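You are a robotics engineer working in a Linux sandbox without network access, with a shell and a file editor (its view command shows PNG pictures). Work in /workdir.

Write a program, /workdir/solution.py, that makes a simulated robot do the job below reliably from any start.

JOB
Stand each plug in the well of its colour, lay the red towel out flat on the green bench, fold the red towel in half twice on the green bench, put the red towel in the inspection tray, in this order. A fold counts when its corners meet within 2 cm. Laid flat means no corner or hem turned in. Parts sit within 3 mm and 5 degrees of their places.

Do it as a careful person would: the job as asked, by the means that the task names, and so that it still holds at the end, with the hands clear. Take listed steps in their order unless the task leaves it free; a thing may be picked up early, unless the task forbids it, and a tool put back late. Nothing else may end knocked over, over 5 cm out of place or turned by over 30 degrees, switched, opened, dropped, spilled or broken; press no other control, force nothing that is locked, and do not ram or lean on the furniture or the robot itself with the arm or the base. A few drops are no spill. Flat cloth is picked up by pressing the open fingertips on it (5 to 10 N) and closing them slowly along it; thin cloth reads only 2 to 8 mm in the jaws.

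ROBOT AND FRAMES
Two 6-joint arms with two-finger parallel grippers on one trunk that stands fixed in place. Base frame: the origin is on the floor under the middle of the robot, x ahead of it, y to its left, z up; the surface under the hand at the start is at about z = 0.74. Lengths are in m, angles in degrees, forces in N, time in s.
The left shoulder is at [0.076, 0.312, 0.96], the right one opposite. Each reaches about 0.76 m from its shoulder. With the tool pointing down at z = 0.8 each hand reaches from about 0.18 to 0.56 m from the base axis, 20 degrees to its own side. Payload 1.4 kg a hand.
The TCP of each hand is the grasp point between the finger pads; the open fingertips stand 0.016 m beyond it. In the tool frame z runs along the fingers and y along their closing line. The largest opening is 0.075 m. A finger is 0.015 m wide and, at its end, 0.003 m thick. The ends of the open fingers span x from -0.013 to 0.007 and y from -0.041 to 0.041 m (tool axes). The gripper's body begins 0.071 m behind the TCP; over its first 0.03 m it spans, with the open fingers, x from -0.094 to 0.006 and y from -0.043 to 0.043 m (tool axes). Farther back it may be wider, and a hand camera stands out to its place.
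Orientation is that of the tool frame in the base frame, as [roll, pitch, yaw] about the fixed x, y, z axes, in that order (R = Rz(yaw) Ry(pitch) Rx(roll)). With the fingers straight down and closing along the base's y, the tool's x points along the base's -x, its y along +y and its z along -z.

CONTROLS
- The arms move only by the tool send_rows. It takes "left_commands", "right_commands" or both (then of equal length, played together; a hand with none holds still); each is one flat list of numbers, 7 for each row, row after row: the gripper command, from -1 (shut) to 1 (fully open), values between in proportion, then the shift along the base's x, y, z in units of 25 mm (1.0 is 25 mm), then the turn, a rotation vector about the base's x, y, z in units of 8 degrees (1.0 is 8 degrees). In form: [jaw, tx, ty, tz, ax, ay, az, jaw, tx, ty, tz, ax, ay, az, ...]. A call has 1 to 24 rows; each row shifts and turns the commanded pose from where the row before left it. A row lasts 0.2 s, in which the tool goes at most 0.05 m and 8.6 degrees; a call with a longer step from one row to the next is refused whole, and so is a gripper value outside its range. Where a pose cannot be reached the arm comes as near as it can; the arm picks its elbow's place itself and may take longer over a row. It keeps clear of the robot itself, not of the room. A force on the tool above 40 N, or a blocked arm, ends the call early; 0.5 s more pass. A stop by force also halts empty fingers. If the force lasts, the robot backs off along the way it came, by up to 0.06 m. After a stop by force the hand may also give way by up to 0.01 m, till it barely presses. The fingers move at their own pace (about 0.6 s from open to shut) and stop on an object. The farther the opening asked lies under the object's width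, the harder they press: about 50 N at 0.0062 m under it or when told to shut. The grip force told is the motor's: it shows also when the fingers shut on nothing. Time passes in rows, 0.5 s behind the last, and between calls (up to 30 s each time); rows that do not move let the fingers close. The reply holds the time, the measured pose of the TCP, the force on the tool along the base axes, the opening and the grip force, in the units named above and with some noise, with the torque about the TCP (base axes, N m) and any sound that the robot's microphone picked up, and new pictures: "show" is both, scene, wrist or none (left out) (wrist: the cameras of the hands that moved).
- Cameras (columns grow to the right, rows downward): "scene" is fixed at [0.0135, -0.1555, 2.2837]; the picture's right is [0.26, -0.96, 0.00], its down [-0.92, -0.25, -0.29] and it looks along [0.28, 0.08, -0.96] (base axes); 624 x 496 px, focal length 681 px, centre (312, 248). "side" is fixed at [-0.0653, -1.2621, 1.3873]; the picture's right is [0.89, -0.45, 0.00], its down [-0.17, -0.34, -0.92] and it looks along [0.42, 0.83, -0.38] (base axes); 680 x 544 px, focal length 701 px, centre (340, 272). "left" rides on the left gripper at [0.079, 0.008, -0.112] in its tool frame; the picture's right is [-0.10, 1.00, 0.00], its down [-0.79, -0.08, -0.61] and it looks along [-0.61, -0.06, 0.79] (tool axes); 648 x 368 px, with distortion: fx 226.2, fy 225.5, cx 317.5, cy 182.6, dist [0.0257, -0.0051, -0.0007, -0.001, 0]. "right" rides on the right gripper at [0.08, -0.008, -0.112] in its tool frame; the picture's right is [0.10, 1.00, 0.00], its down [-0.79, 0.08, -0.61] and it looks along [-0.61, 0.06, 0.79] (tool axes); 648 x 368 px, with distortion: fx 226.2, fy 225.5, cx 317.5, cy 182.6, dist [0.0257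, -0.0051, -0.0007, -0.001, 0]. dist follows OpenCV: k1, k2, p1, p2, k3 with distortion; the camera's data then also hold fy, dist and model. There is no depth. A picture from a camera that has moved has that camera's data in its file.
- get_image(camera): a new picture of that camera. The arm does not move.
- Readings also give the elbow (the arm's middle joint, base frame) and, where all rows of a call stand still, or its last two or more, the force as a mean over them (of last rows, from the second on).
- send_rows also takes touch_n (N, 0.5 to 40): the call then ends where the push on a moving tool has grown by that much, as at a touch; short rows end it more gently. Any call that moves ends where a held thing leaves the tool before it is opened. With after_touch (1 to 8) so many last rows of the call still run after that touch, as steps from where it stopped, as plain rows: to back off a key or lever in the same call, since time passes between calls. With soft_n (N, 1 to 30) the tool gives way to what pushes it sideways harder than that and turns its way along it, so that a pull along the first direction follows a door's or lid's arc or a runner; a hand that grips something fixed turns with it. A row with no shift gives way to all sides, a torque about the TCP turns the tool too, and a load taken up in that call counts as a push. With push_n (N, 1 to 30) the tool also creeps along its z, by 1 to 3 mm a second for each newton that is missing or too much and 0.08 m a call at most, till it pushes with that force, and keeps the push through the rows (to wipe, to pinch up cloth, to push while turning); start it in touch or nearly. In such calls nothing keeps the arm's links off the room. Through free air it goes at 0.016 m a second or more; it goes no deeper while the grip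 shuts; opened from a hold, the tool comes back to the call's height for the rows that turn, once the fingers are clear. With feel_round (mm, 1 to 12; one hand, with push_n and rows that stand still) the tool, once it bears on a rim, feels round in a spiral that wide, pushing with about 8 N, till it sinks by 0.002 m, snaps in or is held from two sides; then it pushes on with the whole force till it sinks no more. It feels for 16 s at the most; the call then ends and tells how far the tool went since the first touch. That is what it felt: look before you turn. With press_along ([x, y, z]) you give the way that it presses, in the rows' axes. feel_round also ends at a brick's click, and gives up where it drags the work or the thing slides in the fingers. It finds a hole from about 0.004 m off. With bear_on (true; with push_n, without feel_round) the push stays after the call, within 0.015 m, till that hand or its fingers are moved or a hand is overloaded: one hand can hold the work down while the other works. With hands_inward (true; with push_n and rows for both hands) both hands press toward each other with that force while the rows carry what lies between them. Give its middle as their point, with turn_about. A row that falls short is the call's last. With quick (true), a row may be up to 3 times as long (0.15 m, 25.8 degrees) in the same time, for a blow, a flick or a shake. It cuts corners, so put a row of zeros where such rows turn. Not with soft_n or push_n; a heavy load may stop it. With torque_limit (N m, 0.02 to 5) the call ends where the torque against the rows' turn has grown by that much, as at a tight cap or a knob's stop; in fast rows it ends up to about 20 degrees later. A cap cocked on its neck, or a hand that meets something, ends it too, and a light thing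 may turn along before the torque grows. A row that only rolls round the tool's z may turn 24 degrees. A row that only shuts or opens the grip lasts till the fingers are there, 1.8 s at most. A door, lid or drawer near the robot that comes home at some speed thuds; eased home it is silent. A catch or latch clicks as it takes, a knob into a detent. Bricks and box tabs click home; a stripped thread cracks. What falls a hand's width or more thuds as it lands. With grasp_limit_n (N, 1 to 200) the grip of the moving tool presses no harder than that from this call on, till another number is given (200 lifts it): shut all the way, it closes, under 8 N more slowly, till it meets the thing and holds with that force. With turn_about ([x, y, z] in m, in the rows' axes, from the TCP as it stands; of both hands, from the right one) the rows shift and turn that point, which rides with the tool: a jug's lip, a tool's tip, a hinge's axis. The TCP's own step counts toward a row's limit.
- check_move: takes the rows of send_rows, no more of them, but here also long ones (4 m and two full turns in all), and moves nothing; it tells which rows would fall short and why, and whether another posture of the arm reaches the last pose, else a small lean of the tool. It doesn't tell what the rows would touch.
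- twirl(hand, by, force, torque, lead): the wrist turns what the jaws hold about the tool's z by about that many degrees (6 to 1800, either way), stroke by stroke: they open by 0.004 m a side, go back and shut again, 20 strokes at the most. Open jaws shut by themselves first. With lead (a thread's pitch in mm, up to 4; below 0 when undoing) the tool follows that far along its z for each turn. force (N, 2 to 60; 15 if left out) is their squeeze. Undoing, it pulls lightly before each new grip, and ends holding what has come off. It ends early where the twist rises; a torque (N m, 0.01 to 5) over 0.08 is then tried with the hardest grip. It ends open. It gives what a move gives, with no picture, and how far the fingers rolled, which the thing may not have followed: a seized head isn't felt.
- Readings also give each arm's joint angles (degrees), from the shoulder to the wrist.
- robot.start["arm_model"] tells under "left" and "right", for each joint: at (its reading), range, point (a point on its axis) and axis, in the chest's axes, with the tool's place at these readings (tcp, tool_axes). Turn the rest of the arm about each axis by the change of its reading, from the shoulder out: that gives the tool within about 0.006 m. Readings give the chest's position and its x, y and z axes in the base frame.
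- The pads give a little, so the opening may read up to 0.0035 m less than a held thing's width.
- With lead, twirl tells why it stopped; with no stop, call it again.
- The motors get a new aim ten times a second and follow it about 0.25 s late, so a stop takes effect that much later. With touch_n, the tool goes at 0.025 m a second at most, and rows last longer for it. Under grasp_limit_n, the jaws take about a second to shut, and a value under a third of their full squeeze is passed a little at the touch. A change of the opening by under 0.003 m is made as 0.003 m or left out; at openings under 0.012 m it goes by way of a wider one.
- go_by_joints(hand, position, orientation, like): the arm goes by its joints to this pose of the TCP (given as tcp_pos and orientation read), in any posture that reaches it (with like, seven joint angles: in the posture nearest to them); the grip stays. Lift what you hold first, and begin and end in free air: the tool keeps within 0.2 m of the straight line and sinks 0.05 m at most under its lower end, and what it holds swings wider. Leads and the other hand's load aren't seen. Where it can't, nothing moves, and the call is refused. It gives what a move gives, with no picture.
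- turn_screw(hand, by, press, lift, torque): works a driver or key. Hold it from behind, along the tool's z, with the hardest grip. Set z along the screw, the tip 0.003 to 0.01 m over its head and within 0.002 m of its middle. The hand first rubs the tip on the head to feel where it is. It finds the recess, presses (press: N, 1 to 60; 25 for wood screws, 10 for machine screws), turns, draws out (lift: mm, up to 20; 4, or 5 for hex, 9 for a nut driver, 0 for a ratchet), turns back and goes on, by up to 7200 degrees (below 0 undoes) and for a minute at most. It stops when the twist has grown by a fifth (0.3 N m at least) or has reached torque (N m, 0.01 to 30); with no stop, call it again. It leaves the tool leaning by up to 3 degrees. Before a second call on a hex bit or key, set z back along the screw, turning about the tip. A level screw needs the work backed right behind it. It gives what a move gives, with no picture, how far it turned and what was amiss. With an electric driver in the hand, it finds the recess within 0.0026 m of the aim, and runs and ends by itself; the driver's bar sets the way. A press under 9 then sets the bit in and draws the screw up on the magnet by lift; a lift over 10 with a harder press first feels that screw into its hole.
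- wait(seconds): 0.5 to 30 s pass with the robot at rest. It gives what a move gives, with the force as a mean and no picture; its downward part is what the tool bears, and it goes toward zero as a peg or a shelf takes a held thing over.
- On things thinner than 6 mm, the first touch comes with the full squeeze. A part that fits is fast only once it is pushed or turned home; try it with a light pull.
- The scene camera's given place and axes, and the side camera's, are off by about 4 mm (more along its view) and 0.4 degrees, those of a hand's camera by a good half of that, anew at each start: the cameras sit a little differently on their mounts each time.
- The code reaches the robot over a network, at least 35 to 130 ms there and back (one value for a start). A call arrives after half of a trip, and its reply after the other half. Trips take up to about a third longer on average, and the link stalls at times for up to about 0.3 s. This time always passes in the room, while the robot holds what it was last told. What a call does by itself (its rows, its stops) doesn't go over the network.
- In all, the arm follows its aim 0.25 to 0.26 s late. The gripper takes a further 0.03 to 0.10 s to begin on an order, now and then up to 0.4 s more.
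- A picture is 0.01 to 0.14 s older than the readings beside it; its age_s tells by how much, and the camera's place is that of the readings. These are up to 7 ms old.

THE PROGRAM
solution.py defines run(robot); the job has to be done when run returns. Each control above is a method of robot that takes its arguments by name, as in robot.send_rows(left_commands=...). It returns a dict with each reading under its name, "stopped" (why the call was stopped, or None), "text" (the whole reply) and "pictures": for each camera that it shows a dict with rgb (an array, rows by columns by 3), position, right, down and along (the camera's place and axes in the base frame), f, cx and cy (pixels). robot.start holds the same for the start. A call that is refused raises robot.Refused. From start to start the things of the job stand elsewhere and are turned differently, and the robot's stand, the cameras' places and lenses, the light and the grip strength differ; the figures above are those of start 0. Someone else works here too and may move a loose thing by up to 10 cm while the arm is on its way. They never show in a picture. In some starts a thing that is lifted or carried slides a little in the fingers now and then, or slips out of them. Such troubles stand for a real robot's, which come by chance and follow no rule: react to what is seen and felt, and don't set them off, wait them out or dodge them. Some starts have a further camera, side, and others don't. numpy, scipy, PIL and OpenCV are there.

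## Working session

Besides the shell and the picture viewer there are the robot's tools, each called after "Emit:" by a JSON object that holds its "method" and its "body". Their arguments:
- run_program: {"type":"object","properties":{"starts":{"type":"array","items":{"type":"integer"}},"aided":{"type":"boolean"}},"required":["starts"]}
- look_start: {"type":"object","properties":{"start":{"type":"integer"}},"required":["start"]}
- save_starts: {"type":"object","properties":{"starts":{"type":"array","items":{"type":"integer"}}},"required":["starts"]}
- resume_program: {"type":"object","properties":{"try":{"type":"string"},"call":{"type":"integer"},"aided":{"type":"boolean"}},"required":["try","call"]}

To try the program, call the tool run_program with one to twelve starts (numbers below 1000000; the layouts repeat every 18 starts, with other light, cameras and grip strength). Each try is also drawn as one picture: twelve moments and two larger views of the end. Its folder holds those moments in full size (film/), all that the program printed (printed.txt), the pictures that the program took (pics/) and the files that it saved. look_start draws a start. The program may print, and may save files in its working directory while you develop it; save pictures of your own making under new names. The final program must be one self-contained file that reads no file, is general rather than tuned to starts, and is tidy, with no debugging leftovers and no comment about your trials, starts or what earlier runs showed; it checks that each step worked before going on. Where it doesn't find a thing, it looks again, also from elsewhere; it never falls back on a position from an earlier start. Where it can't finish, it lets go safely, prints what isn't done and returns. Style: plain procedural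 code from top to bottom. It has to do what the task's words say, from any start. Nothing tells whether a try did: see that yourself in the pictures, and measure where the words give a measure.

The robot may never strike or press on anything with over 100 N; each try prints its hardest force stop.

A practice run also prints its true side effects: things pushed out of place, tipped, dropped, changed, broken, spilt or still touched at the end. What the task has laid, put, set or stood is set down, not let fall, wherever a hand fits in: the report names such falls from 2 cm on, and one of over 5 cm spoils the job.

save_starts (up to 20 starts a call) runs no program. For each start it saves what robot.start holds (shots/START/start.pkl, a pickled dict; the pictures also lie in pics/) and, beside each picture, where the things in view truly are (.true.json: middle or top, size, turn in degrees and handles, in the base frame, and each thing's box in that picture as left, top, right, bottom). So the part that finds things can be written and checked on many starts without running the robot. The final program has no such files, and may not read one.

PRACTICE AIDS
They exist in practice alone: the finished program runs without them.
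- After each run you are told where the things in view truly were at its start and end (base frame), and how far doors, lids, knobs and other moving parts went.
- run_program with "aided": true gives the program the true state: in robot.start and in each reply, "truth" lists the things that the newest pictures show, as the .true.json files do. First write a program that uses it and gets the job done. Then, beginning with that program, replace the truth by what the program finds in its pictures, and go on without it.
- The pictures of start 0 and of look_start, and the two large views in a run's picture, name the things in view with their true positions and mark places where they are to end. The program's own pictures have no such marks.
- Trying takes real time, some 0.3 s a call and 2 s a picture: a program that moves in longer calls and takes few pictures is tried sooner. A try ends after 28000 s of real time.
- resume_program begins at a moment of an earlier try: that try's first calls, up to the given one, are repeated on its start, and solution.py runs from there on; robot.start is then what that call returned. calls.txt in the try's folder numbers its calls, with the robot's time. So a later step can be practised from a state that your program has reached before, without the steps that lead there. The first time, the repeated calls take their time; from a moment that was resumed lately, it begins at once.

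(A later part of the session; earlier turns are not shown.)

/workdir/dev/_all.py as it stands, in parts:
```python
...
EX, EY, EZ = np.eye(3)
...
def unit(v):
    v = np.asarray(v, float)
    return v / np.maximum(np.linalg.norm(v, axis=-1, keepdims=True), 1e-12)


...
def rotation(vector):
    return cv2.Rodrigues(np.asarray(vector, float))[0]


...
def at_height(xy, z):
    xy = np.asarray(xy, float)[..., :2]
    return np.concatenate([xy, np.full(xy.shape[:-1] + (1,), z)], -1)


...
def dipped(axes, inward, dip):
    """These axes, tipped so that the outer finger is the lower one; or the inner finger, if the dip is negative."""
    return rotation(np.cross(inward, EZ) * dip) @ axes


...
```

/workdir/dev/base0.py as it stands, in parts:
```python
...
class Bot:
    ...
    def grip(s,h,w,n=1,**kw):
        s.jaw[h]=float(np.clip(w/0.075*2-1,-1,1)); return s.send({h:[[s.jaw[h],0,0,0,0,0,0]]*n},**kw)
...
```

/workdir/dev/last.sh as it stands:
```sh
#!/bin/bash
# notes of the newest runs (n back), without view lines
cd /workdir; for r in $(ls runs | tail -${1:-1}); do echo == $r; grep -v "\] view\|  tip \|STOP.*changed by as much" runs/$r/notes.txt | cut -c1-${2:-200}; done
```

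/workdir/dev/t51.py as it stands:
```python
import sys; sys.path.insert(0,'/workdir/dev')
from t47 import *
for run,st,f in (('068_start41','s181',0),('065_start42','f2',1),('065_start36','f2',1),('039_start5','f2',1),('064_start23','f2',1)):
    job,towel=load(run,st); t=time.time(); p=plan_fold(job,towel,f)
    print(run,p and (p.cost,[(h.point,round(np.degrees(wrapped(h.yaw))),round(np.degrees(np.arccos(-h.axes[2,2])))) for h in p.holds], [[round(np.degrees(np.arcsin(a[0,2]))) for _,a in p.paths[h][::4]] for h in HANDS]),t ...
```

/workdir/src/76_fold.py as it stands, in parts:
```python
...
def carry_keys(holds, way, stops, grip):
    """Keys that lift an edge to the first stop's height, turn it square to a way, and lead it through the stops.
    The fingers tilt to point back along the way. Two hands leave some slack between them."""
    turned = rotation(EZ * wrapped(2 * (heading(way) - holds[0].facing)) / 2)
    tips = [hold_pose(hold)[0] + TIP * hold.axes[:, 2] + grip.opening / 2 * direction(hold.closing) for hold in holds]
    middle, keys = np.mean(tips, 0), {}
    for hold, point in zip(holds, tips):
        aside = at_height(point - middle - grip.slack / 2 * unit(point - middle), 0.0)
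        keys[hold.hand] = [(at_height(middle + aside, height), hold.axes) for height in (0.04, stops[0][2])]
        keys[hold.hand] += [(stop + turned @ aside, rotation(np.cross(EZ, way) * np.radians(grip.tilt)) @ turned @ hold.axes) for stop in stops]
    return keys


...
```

```bash
cd /workdir; python3 - <<'EOF'
s=open('src/76_fold.py').read()
s=s.replace("""        keys[hold.hand] = [(at_height(middle + aside, height), hold.axes) for height in (0.04, stops[0][2])]
        keys[hold.hand] += [(stop + turned @ aside, rotation(np.cross(EZ, way) * np.radians(grip.tilt)) @ turned @ hold.axes) for stop in stops]
""","""        axes = dipped(hold.axes, -unit(aside), 0.06)
        keys[hold.hand] = [(at_height(middle + aside, 0.04), hold.axes), (at_height(middle + aside, stops[0][2]), axes)]
        keys[hold.hand] += [(stop + turned @ aside, rotation(np.cross(EZ, way) * np.radians(grip.tilt)) @ turned @ axes) for stop in stops]
""")
s=s.replace("The fingers tilt to point back along the way. Two hands leave some slack between them.","The fingers tilt to point back along the way. Two hands lean away from each other and leave some slack between them.")
s=s.replace("tilt=46","tilt=24")
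open('src/76_fold.py','w').write(s)
EOF
python3 dev/t51.py; dev/go.sh t11_body.py 068_start41 s181 - 0 force DEV.last=3 DEV.wrist=True
```

```text
068_start41 (np.float64(0.6654387362029839), [(array([-0.146,  0.317,  0.   ]), -8, 12), (array([-0.192, -0.015,  0.   ]), -7, 2)], [[12, 11, 15, 32, 36, 36, 36, 25], [0, 0, 5, 23, 24, 24, 24, 17]]) 0.4769899845123291
065_start42 (np.float64(0.3750655646494068), [(array([-0.15 ,  0.178,  0.   ]), 4, 4), (array([-0.14 ,  0.014,  0.   ]), 5, 4)], [[0, 0, 5, 22, 26, 24, 24, 20], [0, 0, 4, 22, 26, 24, 24, 18]]) 0.47462940216064453
065_start36 (np.float64(0.3823999834760442), [(array([-0.167,  0.155,  0.   ]), 5, 4), (array([-0.152, -0.01 ,  0.   ]), 5, 4)], [[0, 0, 4, 20, 27, 24, 24, 20], [0, 1, 6, 23, 31, 24, 24, 18]]) 0.47326111793518066
039_start5 (np.float64(1.2165535904312068), [(array([-0.163,  0.27 ,  0.   ]), -1, 13), (array([-0.168,  0.107,  0.   ]), -1, 4)], [[12, 12, 16, 36, 36, 35, 36, 21], [0, 4, 12, 31, 25, 24, 24, 15]]) 0.45285463333129883
064_start23 (np.float64(1.3165539925009102), [(array([-0.166,  0.266,  0.   ]), 3, 13), (array([-0.155,  0.101,  0.   ]), 3, 13)], [[12, 12, 18, 36, 36, 36, 30], [12, 12, 18, 36, 36, 36, 28]]) 0.47804808616638184
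2559 solution.py
resume 068_start41 call 181
```

Emit:
{"method": "resume_program", "body": {"try": "068_start41", "call": 181, "aided": true}}

```text
start 41: the program ran to its end; ended at 471 s after 92 calls; force stops 0; side effects: kt white on the floor; kt yellow on the floor; kt orange on the floor; kt green on the floor; kt blue on the floor; kt black on the floor; picture: runs/069_start41/film.png
truly, at the start (base frame, m): white setting plug middle [0.359, 0.187, 0.768], turned -33.0 degrees; yellow setting plug middle [0.316, 0.2, 0.768], turned -112.0 degrees; orange setting plug middle [0.542, 0.149, 0.768], turned 27.0 degrees; green setting plug middle [0.463, 0.13, 0.768], turned -95.0 degrees; blue setting plug middle [0.477, 0.247, 0.768], turned -91.0 degrees; black setting plug middle [0.356, 0.131, 0.768], turned -125.0 degrees; red towel middle [0.462, -0.087, 0.76], its own corners [[0.484, -0.096, 0.741], [0.523, -0.2, 0.755], [0.392, -0.033, 0.741], [0.467, 0.024, 0.741]], 21% lying open; green bench top [0.598, -0.18, 0.74], turned -90.0 degrees; inspection tray top [0.497, -0.47, 0.744], turned -90.0 degrees; inspection tray middle [0.458, -0.47, 0.752], turned -90.0 degrees
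truly, at the end (base frame, m): yellow setting plug middle [0.302, 0.302, 0.01], turned 57.0 degrees; red towel middle [0.393, 0.031, 0.752], its own corners [[0.513, 0.014, 0.744], [0.48, -0.093, 0.741], [0.434, -0.09, 0.741], [0.451, 0.03, 0.741]], 31% lying open; green bench top [0.598, -0.18, 0.74], turned -90.0 degrees; inspection tray top [0.497, -0.47, 0.744], turned -90.0 degrees; inspection tray middle [0.458, -0.47, 0.752], turned -90.0 degrees
```

```bash
cd /workdir; dev/last.sh 1 220 | grep -v wrong; python3 dev/tw.py 1 side,right 5 300
```

```text
== 069_start41
[183] TOWEL look [-0.325  0.347  0.001  0.028  0.299  0.001 -0.019 -0.048  0.001 -0.371  0.     0.001] open 0.99 top 0.008 gaps [356. 500. 350. 350. 499. 355.]
[184] CHECKPOINT f0 call 184 clock 333.1
[184] SHAPE 0 0.99 [346.88  349.256 352.039 353.727] 6.7515
[184] FOLD 0 (np.float64(0.6655763907745793), [(array([-0.146,  0.317,  0.   ]), -8, 12), (array([-0.192, -0.015,  0.   ]), -7, 2)])
[200] pinched left [-0.143  0.301  0.017] F [1.2, 1.0, 10.9] w 0.0025 10.9  [-0.14   0.3    0.002]
[200] pinched right [-0.194 -0.001  0.017] F [-1.5, -2.1, 9.0] w 0.0025 13.8  [-0.194 -0.     0.001]
[201] TOWEL pleat [-0.31   0.347  0.001  0.02   0.303  0.001 -0.032 -0.049  0.001 -0.362 -0.002  0.004] open 0.93 top 0.016 gaps [333. 484. 353. 356. 489. 333.]
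[205]   carried left [-0.046  0.328  0.213] F [-1.7, 0.3, -0.7] w 0.0025 10.5  [-0.036  0.327  0.2  ] -35.1102
[205]   carried right [-0.05   0.02   0.216] F [-3.3, -1.1, -1.1] w 0.0025 13.4  [-0.042  0.022  0.202] -27.67
[206] TOWEL carried [-0.065  0.345  0.047 -0.028  0.341  0.064 -0.031  0.008  0.05  -0.076 -0.005  0.046] open 0.22 top 0.21 gaps [ 41. 339. 350. 333. 350.  47.]
[208]   carried left [-0.275  0.328  0.028] F [-1.0, 0.9, 2.2] w 0.0025 10.3  [-0.269  0.327  0.013] -20.8335
[208]   carried right [-0.281  0.024  0.028] F [-0.1, -0.2, 1.1] w 0.0025 13.4  [-0.277  0.024  0.013] -14.4663
[209] TOWEL carried [-0.149  0.345  0.001 -0.111  0.353  0.001 -0.106 -0.003  0.001 -0.158 -0.008  0.002] open 0.54 top 0.022 gaps [ 39. 351. 353. 356. 364.  52.]
[216] TOWEL look [-0.149  0.345  0.001 -0.111  0.353  0.001 -0.106 -0.002  0.001 -0.157 -0.008  0.002] open 0.55 top 0.024 gaps [ 39. 350. 353. 355. 364.  51.]
[217] CHECKPOINT f1 call 217 clock 381.3
[217] SHAPE 1 0.533 [182.663 196.408 347.823 354.783] 13.2385
[232] slide 3.1416 {'left': np.float64(0.0015416557111964796), 'right': np.float64(0.0017052149995583493)}
[234] slid left [-0.053  0.175  0.026] F [1.7, 0.2, 7.5] w 0.0701 0.1 
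[234] slid right [-0.28   0.177  0.018] F [-1.2, -2.7, 5.5] w 0.0698 0.2 
[239] TOWEL look [ 0.012  0.127  0.001  0.02   0.088  0.001 -0.335  0.074  0.001 -0.343  0.125  0.002] open 0.55 top 0.024 gaps [ 40. 351. 355. 355. 365.  52.]
[240] CHECKPOINT f2 call 240 clock 423.0
[240] SHAPE 1 0.536 [180.96  195.224 353.866 356.617] 9.3504
[240] FOLD 1 (np.float64(1.2896180121378578), [(array([-0.164,  0.268,  0.   ]), 0, 13), (array([-0.153,  0.089,  0.   ]), 2, 13)])
[256] pinched left [-0.156  0.251  0.017] F [0.2, 2.4, 10.5] w 0.0022 17.7  [-0.152  0.25   0.002]
[256] pinched right [-0.149  0.104  0.017] F [-1.8, -3.1, 9.2] w 0.0022 22.0  [-0.145  0.105  0.002]
[257] TOWEL pleat [ 0.008  0.128  0.001  0.009  0.085  0.001 -0.325  0.071  0.001 -0.338  0.128  0.002] open 0.52 top 0.023 gaps [ 43. 338. 346. 334. 350.  58.]
[261]   carried left [-0.053  0.249  0.214] F [-3.1, 1.3, -1.4] w 0.0022 16.9  [-0.044  0.246  0.201] -33.9716
[261]   carried right [-0.049  0.101  0.215] F [-3.8, -0.9, -1.4] w 0.0019 21.2  [-0.04   0.103  0.202] -35.0863
[262] TOWEL carried [-0.02   0.187  0.001 -0.002  0.074  0.076 -0.083  0.085  0.033 -0.066  0.202  0.001] open 0.18 top 0.215 gaps [137. 124.  48.  92. 162. 122.]
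[264]   carried left [-0.279  0.248  0.028] F [-0.8, 0.9, 0.9] w 0.0022 17.2  [-0.275  0.246  0.013] -16.9852
[264]   carried right [-0.277  0.1    0.026] F [0.8, 0.5, 0.1] w 0.0019 21.1  [-0.272  0.102  0.011] -17.1589
[265] TOWEL carried [-0.085  0.194  0.004 -0.118  0.087  0.001 -0.164  0.09   0.001 -0.147  0.21   0.001] open 0.31 top 0.039 gaps [112. 131.  64.  46. 126. 121.]
[272] TOWEL look [-0.085  0.194  0.004 -0.118  0.087  0.001 -0.164  0.09   0.001 -0.147  0.21   0.001] open 0.31 top 0.046 gaps [112. 131.  64.  46. 126. 121.]
[273] CHECKPOINT end call 273 clock 471.2
[273] IN TRAY False [-96.183 484.435   0.   ]
[273] RESULT True
16
```

View /workdir/dev/a.png

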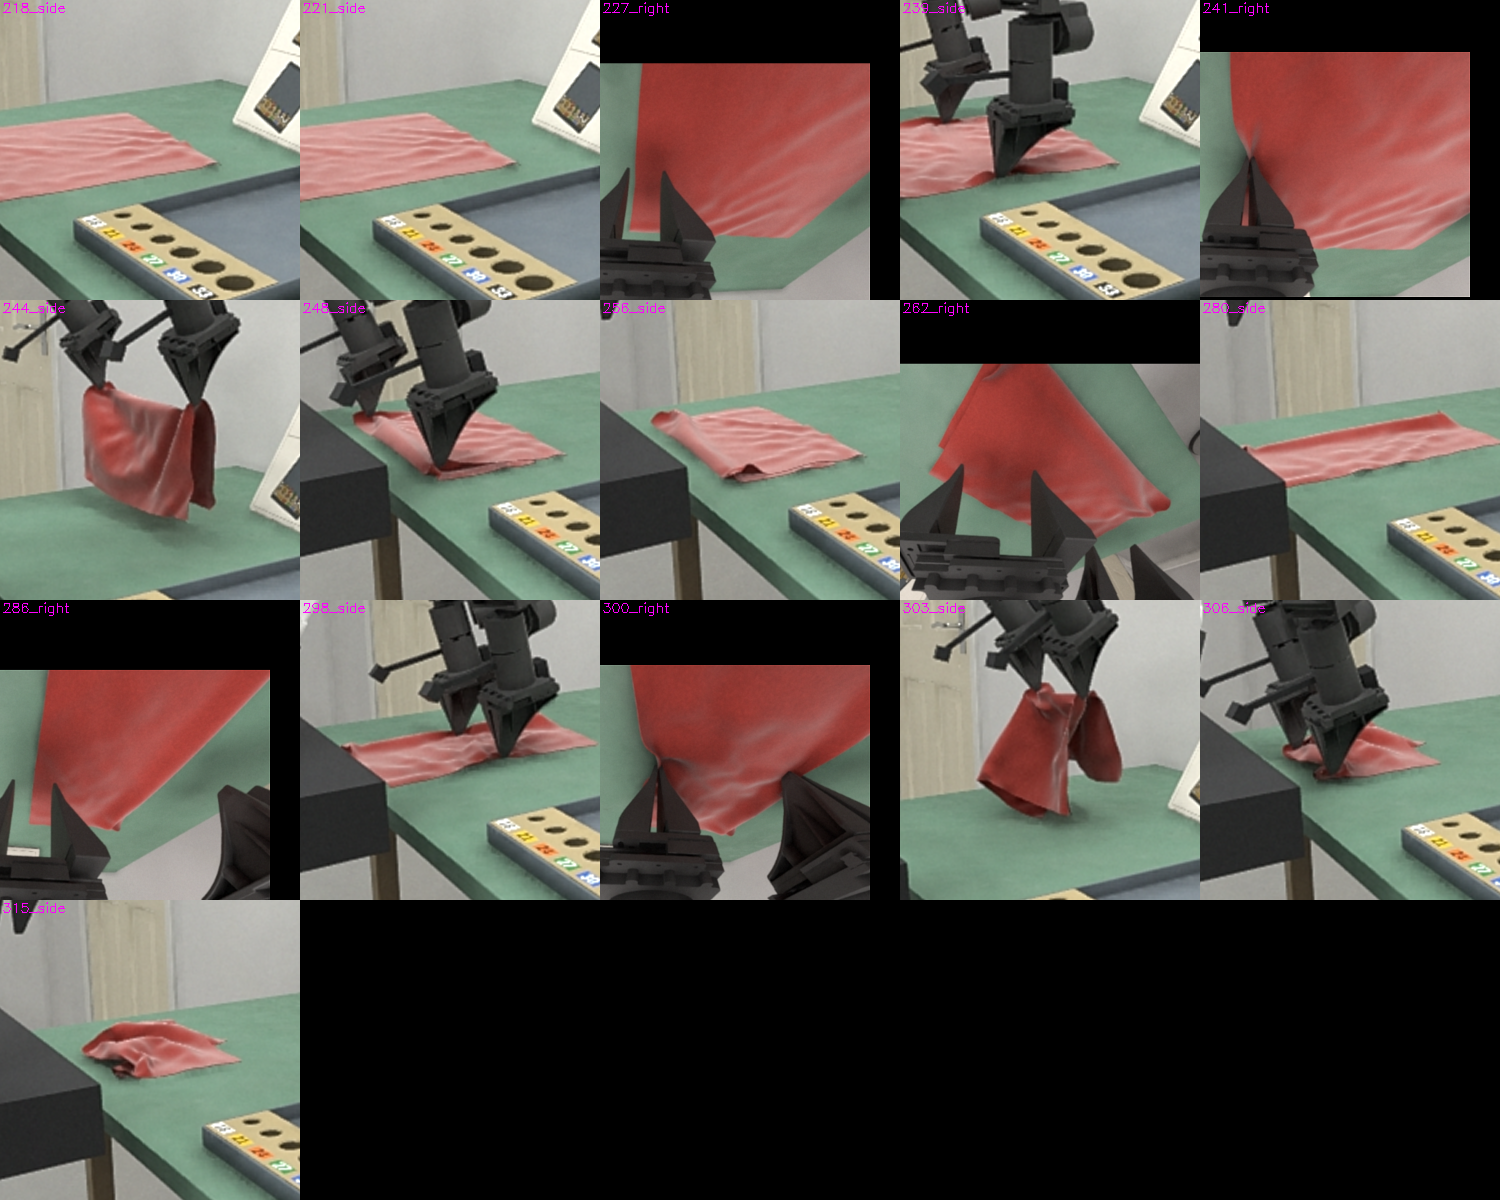

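```bash
cd /workdir; for r in runs/05[2-9]_start5 runs/06[0-3]_start5; do echo == $r; grep -v "\] view\|  tip \|STOP.*changed by as much\|wrong\|CHECKP\|SHAPE" $r/notes.txt | cut -c1-150 | head -${N:-14}; done 2>/dev/null | grep -v "TOWEL look" | head -120; ls -t dev/t1[2-7]_body.py
```

```text
== runs/052_start5
[422] plan 8.8894 [(array([-0.176,  0.254,  0.   ]), 88, array([-0.015, -0.5  , -0.866])), (array([-0.181,  0.122,  0.   ]), 88, array([ 0.015,  0.5  
[436] TOWEL pressed [ 0.004  0.093  0.006  0.005  0.101  0.001 -0.35   0.109  0.001 -0.346  0.103  0.001] open 0.49 top 0.015 gaps [  9. 354. 350. 355
[437] shut left [-0.175  0.245  0.019] F [0.8, 3.1, 9.8] w 0.0345 0.1 
[437] shut right [-0.179  0.123  0.018] F [-2.7, -2.1, 9.5] w 0.0347 0.9 
[438] TOWEL w36 [-0.008  0.091  0.006 -0.007  0.099  0.001 -0.335  0.106  0.001 -0.331  0.1    0.001] open 0.46 top 0.022 gaps [  9. 327. 323. 328. 32
[439] shut left [-0.175  0.243  0.019] F [0.8, 2.5, 10.5] w 0.0165 2.0 
[439] shut right [-0.178  0.125  0.017] F [-1.8, -1.0, 9.2] w 0.0163 1.6 
[440] TOWEL w18 [-0.017  0.089  0.006 -0.016  0.097  0.001 -0.324  0.105  0.001 -0.32   0.099  0.001] open 0.42 top 0.028 gaps [  9. 307. 303. 308. 30
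[441] shut left [-0.174  0.242  0.019] F [1.3, 1.0, 8.6] w 0.0094 6.3 
[441] shut right [-0.176  0.125  0.018] F [-0.9, -1.2, 7.2] w 0.0088 4.9 
[442] TOWEL w10 [-0.018  0.088  0.006 -0.015  0.097  0.001 -0.322  0.105  0.001 -0.317  0.1    0.001] open 0.42 top 0.028 gaps [ 11. 305. 299. 307. 30
[445] STOP stopped in row 2 (left hand): the held thing left the tool; the commanded pose is now the measured one
[445] shut left [-0.172  0.239  0.022] F [0.8, -0.5, 1.9] w 0.0058 0.3 stopped in row 2
[445] shut right [-0.174  0.128  0.019] F [-2.1, -1.4, 1.3] w 0.0054 1.2 stopped in row 2
== runs/053_start5
[423] FOLD 1 (np.float64(8.821084162271845), [(array([-0.176,  0.25 ,  0.   ]), -92, 22), (array([-0.181,  0.118,  0.   ]), -92, 30)])
[436] pinched left [-0.175  0.248  0.019] F [-2.4, 1.2, 9.2] w 0.0049 12.5  [ 1.313 -0.532  1.853] [ 1.692 -3.041  2.091]
[436] pinched right [-0.178  0.129  0.018] F [-2.3, -1.2, 9.3] w 0.0088 34.0  [ 0.769  4.881 -0.436] [ 2.077  9.595 -1.283]
[437] STOP stopped in row 3 (left hand): the held thing left the tool; the commanded pose is now the measured one
[437]   risen left [-0.176  0.249  0.028] F [-0.1, -0.7, -0.3] w 0.0036 5.0 stopped in row 3
[437]   risen right [-0.179  0.122  0.021] F [0.7, 0.6, -0.4] w 0.0087 33.5 stopped in row 3
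[438] TOWEL risen [-0.019  0.098  0.007 -0.011  0.108  0.001 -0.329  0.111  0.001 -0.309  0.103  0.001] open 0.43 top 0.032 gaps [ 14. 310. 290. 318. 
[440]   hanging left [-0.315  0.249  0.198] F [1.4, -0.7, 0.2] w 0.0036 4.7 
[440]   hanging right [-0.306  0.122  0.19 ] F [1.6, 0.0, 0.6] w 0.0087 34.2 
[441] TOWEL hanging [-0.295  0.128  0.012 -0.265  0.197  0.001 -0.355  0.178 -0.004 -0.313  0.123  0.035] open 0.1 top 0.203 gaps [76. 80. 30. 92. 95.
[444] TOWEL laid [-0.245  0.13   0.001 -0.185  0.199  0.001 -0.275  0.186  0.001 -0.233  0.119  0.001] open 0.25 top 0.034 gaps [91. 64. 16. 91. 93. 7
[462] slide 0.9215 {'right': np.float64(0.002118366248200332)}
== runs/054_start5
[423] FOLD 1 (np.float64(8.821084162271845), [(array([-0.176,  0.25 ,  0.   ]), -92, 22), (array([-0.181,  0.118,  0.   ]), -92, 30)])
[438] pinched left [-0.177  0.25   0.019] F [-2.4, 1.5, 10.1] w 0.0145 2.7  [-0.975 -1.226  1.605]
[438] pinched right [-0.177  0.129  0.018] F [-1.8, -1.8, 10.1] w 0.0163 2.1  [ 2.727  9.961 -1.288]
[439]   eased left [-0.177  0.249  0.019] F [-1.1, 0.3, 7.7] w 0.0143 2.0  [-0.79  -1.526  2.395]
[439]   eased right [-0.177  0.129  0.018] F [2.3, 0.7, 4.8] w 0.0162 1.4  [ 2.441  9.774 -0.599]
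[440] TOWEL eased [-0.015  0.099  0.006 -0.012  0.108  0.001 -0.328  0.112  0.001 -0.316  0.106  0.001] open 0.42 top 0.027 gaps [ 11. 313. 301. 316. 
[441]   shut left [-0.177  0.249  0.02 ] F [-1.3, 1.2, 6.1] w 0.0044 5.4 
[441]   shut right [-0.178  0.129  0.018] F [0.7, -1.0, 6.8] w 0.0088 33.7 
[442] STOP stopped in row 3 (left hand): the held thing left the tool; the commanded pose is now the measured one
[442]   risen left [-0.177  0.25   0.03 ] F [-0.4, 0.1, -0.4] w 0.0041 3.6 stopped in row 3
[442]   risen right [-0.178  0.122  0.022] F [1.2, 0.6, -1.8] w 0.008 34.9 stopped in row 3
[443] TOWEL risen [-0.016  0.1    0.007 -0.01   0.11   0.001 -0.329  0.118  0.001 -0.312  0.11   0.001] open 0.43 top 0.032 gaps [ 13. 314. 296. 319. 
[445]   hanging left [-0.316  0.25   0.198] F [1.6, -1.1, 0.5] w 0.0039 2.6 
== runs/055_start5
[423]     start far T-B [-1. -8.] near T-B [ 3. -7.] B ends 5.0 -350.0
[436]     pressed far T-B [-1. -8.] near T-B [ 3. -6.] B ends 5.0 -349.0
[436] PINCH 49,5.7,4.5,8 phase [np.float64(-4.9), np.float64(-5.5)]
[437] STOP stopped in row 8 (left hand): the held thing left the tool; the commanded pose is now the measured one
[437]     w [(0.0044, 2.3), (0.0094, 33.1)]
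[438]     shut far T-B [-2. -8.] near T-B [ 4. -6.] B ends -10.0 -325.0
[442]     open far T-B [-1. -8.] near T-B [ 5. -6.] B ends 10.0 -340.0
[449] PINCH 72,5.7,4.5,8 phase [np.float64(-5.7), np.float64(-5.4)]
[450] STOP stopped in row 11 (right hand): the held thing left the tool; the commanded pose is now the measured one
[450]     w [(0.0066, 16.0), (0.0048, 6.0)]
[451]     shut far T-B [ -6. -10.] near T-B [ 5. -5.] B ends -16.0 -302.0
[455]     open far T-B [ -5. -10.] near T-B [ 3. -5.] B ends 10.0 -328.0
[461] PINCH 49,9,4.5,8 phase [np.float64(-6.7), np.float64(-9.5)]
[462]     w [(0.0053, 4.4), (0.0105, 33.0)]
== runs/056_start5
[423] FOLD 1 (np.float64(9.73453161235184), [(array([-0.161,  0.251,  0.   ]), -92, 30), (array([-0.166,  0.117,  0.   ]), 88, 38)])
[436] FOLD 1 (np.float64(9.727405918457949), [(array([-0.161,  0.251,  0.   ]), -92, 30), (array([-0.166,  0.117,  0.   ]), 88, 38)])
[449] FOLD 1 (np.float64(9.707428823142852), [(array([-0.161,  0.251,  0.   ]), -92, 30), (array([-0.166,  0.117,  0.   ]), 88, 38)])
[458] RESULT False
== runs/057_start5
[423] FOLD 1 (np.float64(9.73453161235184), [(array([-0.161,  0.251,  0.   ]), -92, 30), (array([-0.166,  0.117,  0.   ]), 88, 38)])
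[436] pinched left [-0.159  0.248  0.019] F [-2.2, 1.3, 8.6] w 0.0088 34.6  [-0.159  0.24   0.005]
[436] pinched right [-0.164  0.12   0.017] F [-3.0, -1.5, 10.7] w 0.0104 33.8  [-0.164  0.131  0.005]
[437] TOWEL pleat [-0.02   0.095  0.007 -0.012  0.106  0.001 -0.325  0.112  0.001 -0.321  0.106  0.001] open 0.42 top 0.025 gaps [ 15. 306. 301. 313. 
[438] pinched left [-0.152  0.246  0.019] F [-1.0, 1.5, 10.0] w 0.0622 0.0  [-0.152  0.238  0.006]
[438] pinched right [-0.158  0.122  0.017] F [1.0, -0.3, 10.2] w 0.0617 0.0  [-0.157  0.133  0.005]
[448] STOP stopped in row 10 (left hand): the held thing left the tool; the commanded pose is now the measured one
[449] pinched left [-0.162  0.246  0.019] F [-1.0, 1.8, 10.5] w 0.0046 2.0  [-0.163  0.238  0.005]
[449] pinched right [-0.163  0.127  0.017] F [-2.5, -2.6, 7.8] w 0.0048 3.2  [-0.162  0.138  0.005]
[450] TOWEL pleat [-0.032  0.097  0.008 -0.02   0.11   0.001 -0.322  0.108  0.001 -0.317  0.102  0.001] open 0.41 top 0.032 gaps [ 19. 290. 285. 302. 
[452]   carried left [-0.054  0.246  0.191] F [-0.1, 0.6, 1.0] w 0.0046 2.7  [-0.045  0.239  0.181] -37.473
[452]   carried right [-0.052  0.122  0.19 ] F [0.2, -0.3, 1.1] w 0.0041 0.1  [-0.043  0.131  0.181] -34.4383
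[453] TOWEL carried [-0.031  0.203  0.001 -0.015  0.239  0.001 -0.119  0.218  0.001 -0.124  0.211  0.001] open 0.13 top 0.194 gaps [ 39.  89.  93. 106
== runs/058_start5
[423] FOLD 1 (np.float64(8.96293690995355), [(array([-0.161,  0.255,  0.   ]), -92, 22), (array([-0.166,  0.113,  0.   ]), 88, 38)])
[436] STOP stopped in row 11 (left hand): the held thing left the tool; the commanded pose is now the measured one
[437] STOP stopped in row 2 (left hand): the held thing left the tool; the commanded pose is now the measured one
[437] pinched left [-0.156  0.251  0.021] F [0.4, 0.1, 2.1] w 0.0043 2.5 stopped in row 2 [-0.156  0.244  0.006]
[437] pinched right [-0.162  0.119  0.019] F [-0.5, -0.6, 1.5] w 0.0088 32.1 stopped in row 2 [-0.161  0.13   0.007]
[438] TOWEL pleat [-0.02   0.093  0.007 -0.013  0.104  0.001 -0.321  0.11   0.001 -0.317  0.104  0.001] open 0.42 top 0.027 gaps [ 14. 302. 297. 308. 
[439] pinched left [-0.15   0.248  0.02 ] F [3.1, 1.8, 11.5] w 0.0621 0.1  [-0.15   0.241  0.005]
[439] pinched right [-0.158  0.123  0.017] F [0.0, -0.5, 7.3] w 0.0617 0.0  [-0.158  0.134  0.005]
[446] STOP stopped in row 10 (left hand): the held thing left the tool; the commanded pose is now the measured one
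[447] pinched left [-0.162  0.25   0.019] F [-3.2, 1.4, 8.9] w 0.0039 3.7  [-0.162  0.244  0.004]
[447] pinched right [-0.164  0.122  0.017] F [-2.8, -1.4, 8.7] w 0.0037 36.6  [-0.164  0.133  0.005]
[448] TOWEL pleat [-0.038  0.097  0.007 -0.022  0.115  0.001 -0.313  0.105  0.001 -0.309  0.1    0.001] open 0.4 top 0.032 gaps [ 25. 275. 271. 291. 2
[450]   carried left [-0.052  0.252  0.193] F [-0.1, 0.4, -0.1] w 0.0037 3.1  [-0.042  0.246  0.182] -40.7265
== runs/059_start5
[431] slide 0.8378 {'left': np.float64(0.0024044670837426035)}
[432] slid left [-0.136  0.188  0.023] F [-4.5, 2.4, 5.6] w 0.0704 0.1 
[438] plan 8.6909 0.0421 [(array([-0.299,  0.274,  0.   ]), -98, array([-0.066, -0.496, -0.866])), (array([-0.318,  0.131,  0.   ]), 82, array([ 0.081
[451] pressed {'left': array([-0.298,  0.266,  0.005]), 'right': array([-0.312,  0.14 ,  0.005])} {'left': array([-0.302,  0.29 ,  0.   ]), 'right': a
[452] pinched left [-0.28   0.268  0.02 ] F [-3.0, 0.1, 8.2] w 0.002 34.8  [-0.281  0.259  0.006]
[452] pinched right [-0.292  0.135  0.016] F [-2.3, -1.2, 10.0] w 0.002 34.6  [-0.29   0.145  0.005]
[453] TOWEL shut [ 0.02   0.078  0.006  0.023  0.087  0.001 -0.293  0.138  0.002 -0.294  0.134  0.01 ] open 0.47 top 0.021 gaps [ 11. 319. 319. 320. 3
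[455] top left [-0.28   0.271  0.178] F [1.8, -0.6, 0.3] w 0.002 34.4  [-0.281  0.263  0.165]
[455] top right [-0.296  0.128  0.173] F [1.0, 1.3, -0.3] w 0.002 34.5  [-0.294  0.137  0.161]
[456] TOWEL top [-0.057  0.085  0.007 -0.053  0.094  0.001 -0.295  0.129  0.158 -0.296  0.125  0.166] open 0.37 top 0.179 gaps [ 12. 285. 290. 291. 29
[457] moved {'left': array([-0.071,  0.004,  0.   ]), 'right': array([-0.08 ,  0.006,  0.   ])}
[459] laid left [-0.053  0.245  0.029] F [-4.0, 1.5, 2.3] w 0.002 34.3  [-0.054  0.235  0.016] [-0.054  0.236  0.   ] [-0.078 -0.618 -0.783]
[459] laid right [-0.07   0.097  0.024] F [-4.7, -0.8, 0.9] w 0.002 34.8  [-0.072  0.108  0.013] [-0.073  0.109  0.   ] [-0.119  0.686 -0.718]
== runs/060_start5
[431] slide 0.8378 {'left': np.float64(0.0024044670837426035)}
[432] slid left [-0.136  0.188  0.023] F [-4.5, 2.4, 5.6] w 0.0704 0.1 
[438] plan 6.9073 0.0257 [(array([-0.299,  0.274,  0.   ]), -98, array([-0.066, -0.496, -0.866])), (array([-0.318,  0.131,  0.   ]), 82, array([ 0.066
[452] pressed {'left': array([-0.297,  0.266,  0.005]), 'right': array([-0.313,  0.139,  0.004])} {'left': array([-0.302,  0.29 ,  0.   ]), 'right': a
[453] pinched left [-0.279  0.267  0.02 ] F [-2.2, 1.4, 8.9] w 0.002 34.7  [-0.28   0.259  0.006]
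[453] pinched right [-0.295  0.135  0.017] F [-2.1, -0.6, 13.0] w 0.002 35.0  [-0.294  0.143  0.004]
[454] TOWEL shut [ 0.019  0.077  0.006  0.024  0.086  0.001 -0.297  0.136  0.002 -0.298  0.132  0.002] open 0.46 top 0.023 gaps [ 11. 321. 322. 325. 3
[456] top left [-0.279  0.27   0.223] F [-0.2, -0.5, -1.2] w 0.002 34.6  [-0.28   0.262  0.209]
[456] top right [-0.297  0.13   0.222] F [0.4, -0.3, -1.4] w 0.002 35.1  [-0.296  0.138  0.208]
[457] TOWEL top [-0.112  0.089  0.007 -0.106  0.097  0.001 -0.296  0.13   0.207 -0.297  0.125  0.207] open 0.3 top 0.218 gaps [ 12. 275. 275. 282. 282
[458] moved {'left': array([-0.109,  0.003,  0.   ]), 'right': array([-0.136,  0.01 ,  0.   ])}
[460] laid left [-0.09   0.244  0.031] F [-2.8, -0.3, 1.8] w 0.002 34.6  [-0.093  0.235  0.018] [-0.093  0.235  0.   ] [-0.175 -0.573 -0.801]
[460] laid right [-0.125  0.101  0.028] F [-3.5, 0.0, 0.2] w 0.002 34.9  [-0.128  0.11   0.015] [-0.129  0.112  0.   ] [-0.182  0.571 -0.801]
== runs/061_start5
[423] FOLD 1 (np.float64(7.113463283327742), [(array([-0.163,  0.256,  0.   ]), -92, 38), (array([-0.168,  0.11 ,  0.   ]), -2, 12)])
dev/t17_body.py
dev/t16_body.py
dev/t15_body.py
dev/t14_body.py
dev/t13_body.py
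dev/t12_body.py
```

```bash
cd /workdir; wc -l src/*; cat src/70_cloth_moves.py
```

```text
    77 src/00_head.py
   136 src/10_geometry.py
   102 src/20_arm.py
   205 src/30_views.py
   225 src/40_motion.py
   199 src/50_calibrate.py
   181 src/55_handles.py
   121 src/60_plugs.py
   283 src/62_plug_moves.py
   218 src/70_cloth_moves.py
   152 src/72_outline.py
   194 src/74_spread.py
   177 src/75_slide.py
   186 src/76_fold.py
    49 src/90_run.py
  2505 total


# ---------------------------------------------------------------- handling cloth

def wrapped(angle):
    return (angle + np.pi) % (2 * np.pi) - np.pi


def tip(job, hand):
    place, axes = pose(job, hand)
    return place + TIP * axes[:, 2]


def tool_yaw(axes):
    return heading(axes[:, 1]) - np.pi / 2


def ground_place(point, axes):
    """Where the TCP is when the lowest part of the fingertips is at this point."""
    return point - axes @ [np.interp(axes[2, 0], [-0.15, 0.15], [0.006, -0.010]), 0, TIP]


def elbow_is_bent(q, axes):
    """A straight arm reads forces badly; the less the hand leans, the more easily it can bend the elbow by leaning."""
    return np.degrees(q[2]) > np.interp(-axes[2, 2], [0.3, 0.75, 1.0], [34, 48, 58])


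def pinch_holds(job, around, hand, spots, leans=(0, 12, 24, 36, 46, 54, -15, -30)):
    """Ways for a hand to pinch cloth, the best first. Each spot gives a point, the heading that the jaws close along,
    their opening and a cost."""
    holds = []
    on_bench = [spot for spot in spots
                if np.all((np.abs(spot.point) + np.abs(direction(spot.closing)) * spot.opening / 2)[:2] < BENCH_HALF - 0.004)]
    for spot, side in itertools.product(on_bench, (-90, 90)):
        yaw, ways = spot.closing + np.radians(side), []
        for lean in leans:
            axes = tool_axes(yaw, np.radians(lean))
            place = ground_place(spot.point + 0.003 * EZ, axes)
            cost = pose_cost(job, around, hand, place, axes) + (lean / 18) ** 2 + spot.cost
            cost += 5 * (not elbow_is_bent(motor_joints(job, hand, place + 0.03 * EZ, axes), axes))
            ways.append(Record(**{**vars(spot), "cost": cost}, hand=hand, yaw=yaw, axes=axes))
        holds.append(min(ways, key=lambda way: way.cost))
    return sorted((hold for hold in holds if hold.cost < np.inf), key=lambda hold: hold.cost)


def corner_holds(job, around, hand, corner):
    """Ways to pinch the very tip of a corner: one finger pins it, the other sweeps it up from the bench."""
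    spots = []
    for turn in np.radians([0, -22, 22, -45, 45]):
        closing = direction(heading(corner.inward) + turn)
        spots.append(Record(point=corner.tip + 0.023 * corner.inward + (0.007 * abs(turn) - 0.015) * closing,
                            closing=heading(closing), opening=0.030, cost=(turn / 0.6) ** 2, corner=corner))
    return pinch_holds(job, around, hand, spots)


def dipped(axes, inward, dip):
    """These axes, tipped so that the outer finger is the lower one; or the inner finger, if the dip is negative."""
    return rotation(np.cross(inward, EZ) * dip) @ axes


def press(job, poses, push):
    """Bring the fingertips of one hand or of both from close above to these poses, and press them down."""
    above = {hand: [(place + 0.02 * EZ, axes)] for hand, (place, axes) in poses.items()}
    move(job, above, speed=0.08, rest=1)
    for hand in poses:
        settle(job, hand, *above[hand][0])
    move(job, {hand: [(place + 0.001 * EZ, axes)] for hand, (place, axes) in poses.items()}, speed=0.04, touch_n=TOUCH)
    send(job, {hand: [[jaw(job, hand), 0, 0, 0, 0, 0, 0]] * 4 for hand in poses}, push_n=push, press_along=[0, 0, -1])


def rub(job, creeps, opening, squeeze=FULL_SQUEEZE):
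    """Close or open the jaws slowly while the fingertips press on the cloth; each hand creeps with them by so much
    for each unit that they close."""
    for hand in creeps:
        job.arms[hand].opening, job.arms[hand].least_width = opening, -1.0
    for _ in range(4):
        now = max(job.reply[hand + "_grip_width"] for hand in creeps)
        widths = np.r_[np.arange(now, max(opening, 0.0125), 0.012 if opening > now else -0.006), [opening] * (1 if opening > now else 3)]
        rows = {hand: [[2 * width / FULL_OPEN - 1, *job.frame @ creep * -opened / 0.025, 0, 0, 0]
                       for width, opened in zip(widths[1:], np.diff(widths))] for hand, creep in creeps.items()}
        if send(job, rows, push_n=FIRM_PUSH, press_along=[0, 0, -1], grasp_limit_n=squeeze) or now < 0.0125:
            break
    [state(job, hand, "pinched", tip(job, hand)) for hand in creeps]  #DEV


def rise(job, hands, by):
    move(job, {hand: [(pose(job, hand)[0] + by * EZ, pose(job, hand)[1])] for hand in hands}, speed=0.05, rest=1)


def pinch(job, hand, place, axes, creep):
    """Pinch up some cloth firmly. True if the hand has some."""
    press(job, {hand: (place, axes)}, FIRM_PUSH)
    rub(job, {hand: creep}, 0.0)
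    rise(job, [hand], 0.015)
    job.arms[hand].least_width = CLOTH_LEAST / 2 if job.reply[hand + "_grip_width"] > CLOTH_LEAST else -1.0
    return is_holding(job, hand)


def take_corner(job, hold, top_first=False):
    """Look at the place of a hold from close by, as it may have moved, and pinch it; after a miss, a little farther in.
    With both fingers on the cloth, they take only the top one of two corners."""
    hand, corner, offset, closing = hold.hand, Record(**vars(hold.corner)), hold.point - hold.corner.tip, direction(hold.closing)
    tries = [(0.019, 0.030, 0.0)] * top_first + [(farther, 0.030 + farther / 2, 0.04) for farther in (0.0, 0.003, 0.008, 0.015)]
    for attempt, (farther, opening, dip) in enumerate(tries):
        axes = dipped(hold.axes, closing, dip)
        place = ground_place(corner.tip + offset + farther * corner.inward, axes)
        job.arms[hand].opening = opening
        travel(job, hand, place + 0.07 * EZ, axes, height=0.06 if attempt else 0.10, rest=1)
        view = hand_view(job, hand)
        moved = corner_shift(view, corner)
        note("corner moved", moved)  #DEV
        if moved is None:
            return False
        corner.tip = corner.tip + moved
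        if pinch(job, hand, place + moved - at_height(drift(job, hand, view), 0.0), axes, 0.6 * closing):
            hold.point = corner.tip + offset + farther * corner.inward
            return True
    return False


def body_height(job, hand, q):
    """How far the arm and the hand, but for its fingers, stay above the bench."""
    middles, radii = arm_balls(job, hand, q, 0.01)
    return (middles[:, 2] - radii)[10:].min()


def eased(job, hand, point, axes):
    """The pose with the fingertips at this point, leant from these axes no more than the arm's reach asks; or None."""
    across = np.cross(direction(heading(point - arm_base(job, hand))), EZ)
    leans = [across * lean for lean in range(-72, 125, 4)] + [job.frame[1] * lean for lean in range(4, 45, 4)]
    for lean in sorted(leans, key=length):
        leant = rotation(np.radians(lean)) @ axes
        q = motor_joints(job, hand, point - TIP * leant[:, 2], leant)
        if slack(q) > 4 and elbow_is_bent(q, leant) and room(job, hand, q, 0.01) > 0.008 and body_height(job, hand, q) > 0.012:
            return point - TIP * leant[:, 2], leant
    return None


def upright(job, hand, point, yaw=None):
    """A key for tip_paths: the fingers point down at this point, and are turned as near to a yaw as the wrist allows."""
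    out = heading(point - arm_base(job, hand))
    return np.asarray(point, float), tool_axes(out if yaw is None else out + np.clip(wrapped(yaw - out), -1.9, 1.9))


def arms_meet(job, joints):
    """Whether two arms with shut jaws come too close while they go in step through these joint angles."""
    return len(joints) == 2 and any(arm_gap(*(arm_balls(job, hand, q, 0.01) for hand, q in zip(joints, qs))) < 0.003
                                    for qs in zip(*joints.values()))


def tip_paths(job, keys, starts=None):
    """Poses that lead the fingertips of hands in step and in straight lines through keys (a point and the wanted axes);
    None if that cannot be done."""
    stops = {}
    for hand in keys:
        poses = [starts[hand] if starts else pose(job, hand)] + [eased(job, hand, *key) for key in keys[hand]]
        if any(stop is None for stop in poses):
            return None
        stops[hand] = np.array([np.r_[place + TIP * axes[:, 2], motor_joints(job, hand, place, axes)] for place, axes in poses])
    if arms_meet(job, {hand: rows[1:, 3:] for hand, rows in stops.items()}):
        return None
    spans = np.max([np.maximum(length(steps[:, :3]) / 0.029, np.abs(steps[:, 3:]).max(1) / 0.13)
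                    for steps in (np.diff(rows, axis=0) for rows in stops.values())], 0)
    paths = {hand: [eased(job, hand, row[:3], true_pose(job, hand, row[3:])[1])
                    for a, b, span in zip(rows, rows[1:], spans) for row in np.linspace(a, b, 2 + int(span))[1:]]
             for hand, rows in stops.items()}
    if any(step is None for path in paths.values() for step in path):
        return None
    return None if arms_meet(job, {hand: [motor_joints(job, hand, *step) for step in paths[hand]] for hand in paths}) else paths


def pursue(job, paths, **options):
    """Lead hands along paths. Cloth that settles in the jaws stops the call as if it were lost; go on from there."""
    for _ in range(5):
        if move(job, paths, **options) or "left the tool" not in job.reply["stopped"]:
            return
        done = np.argmin(np.sum([[length(place - pose(job, hand)[0]) for place, _ in paths[hand]] for hand in paths], 0))
        paths = {hand: path[done:] for hand, path in paths.items()}


def lead(job, keys, **options):
    paths = tip_paths(job, keys)
    if paths is None:
        raise Trouble("the towel cannot be led that way")
    pursue(job, paths, **options)


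def set_down(job):
    """Let go of the towel well inside the bench, where it cannot slide off the edge."""
    tips = {hand: tip(job, hand) for hand in HANDS if is_holding(job, hand)}
    inward = max([-0.15 - point[0] for point in tips.values()] + [0.0])
    paths = inward and tip_paths(job, {hand: [(at_height(point + inward * EX, max(point[2], 0.08)), pose(job, hand)[1])]
                                       for hand, point in tips.items()})
    try:
        if paths:
            pursue(job, paths, speed=0.10)
        let_go(job)
    except Slipped:
        set_down(job)


def let_go(job, hands=HANDS):
    """Lower what the hands hold to the bench, open the jaws gently and rise clear of the cloth."""
    for hand in hands:
        if is_holding(job, hand) and tip(job, hand)[2] > 0.06:
            go_vertically(job, hand, 0.05)
    shut = [hand for hand in hands if job.reply[hand + "_grip_width"] < 0.015]
    if shut:
        set_jaws(job, shut, 0.03, rows=3)
    for hand in hands:
        if tip(job, hand)[2] < 0.09:
            go_vertically(job, hand, 0.10)


def go_vertically(job, hand, height):
    place, axes = pose(job, hand)
    goal = at_height(tip(job, hand), height)
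    move(job, tip_paths(job, {hand: [(goal, axes)]}) or {hand: [(goal - TIP * axes[:, 2], axes)]}, speed=0.08)
```

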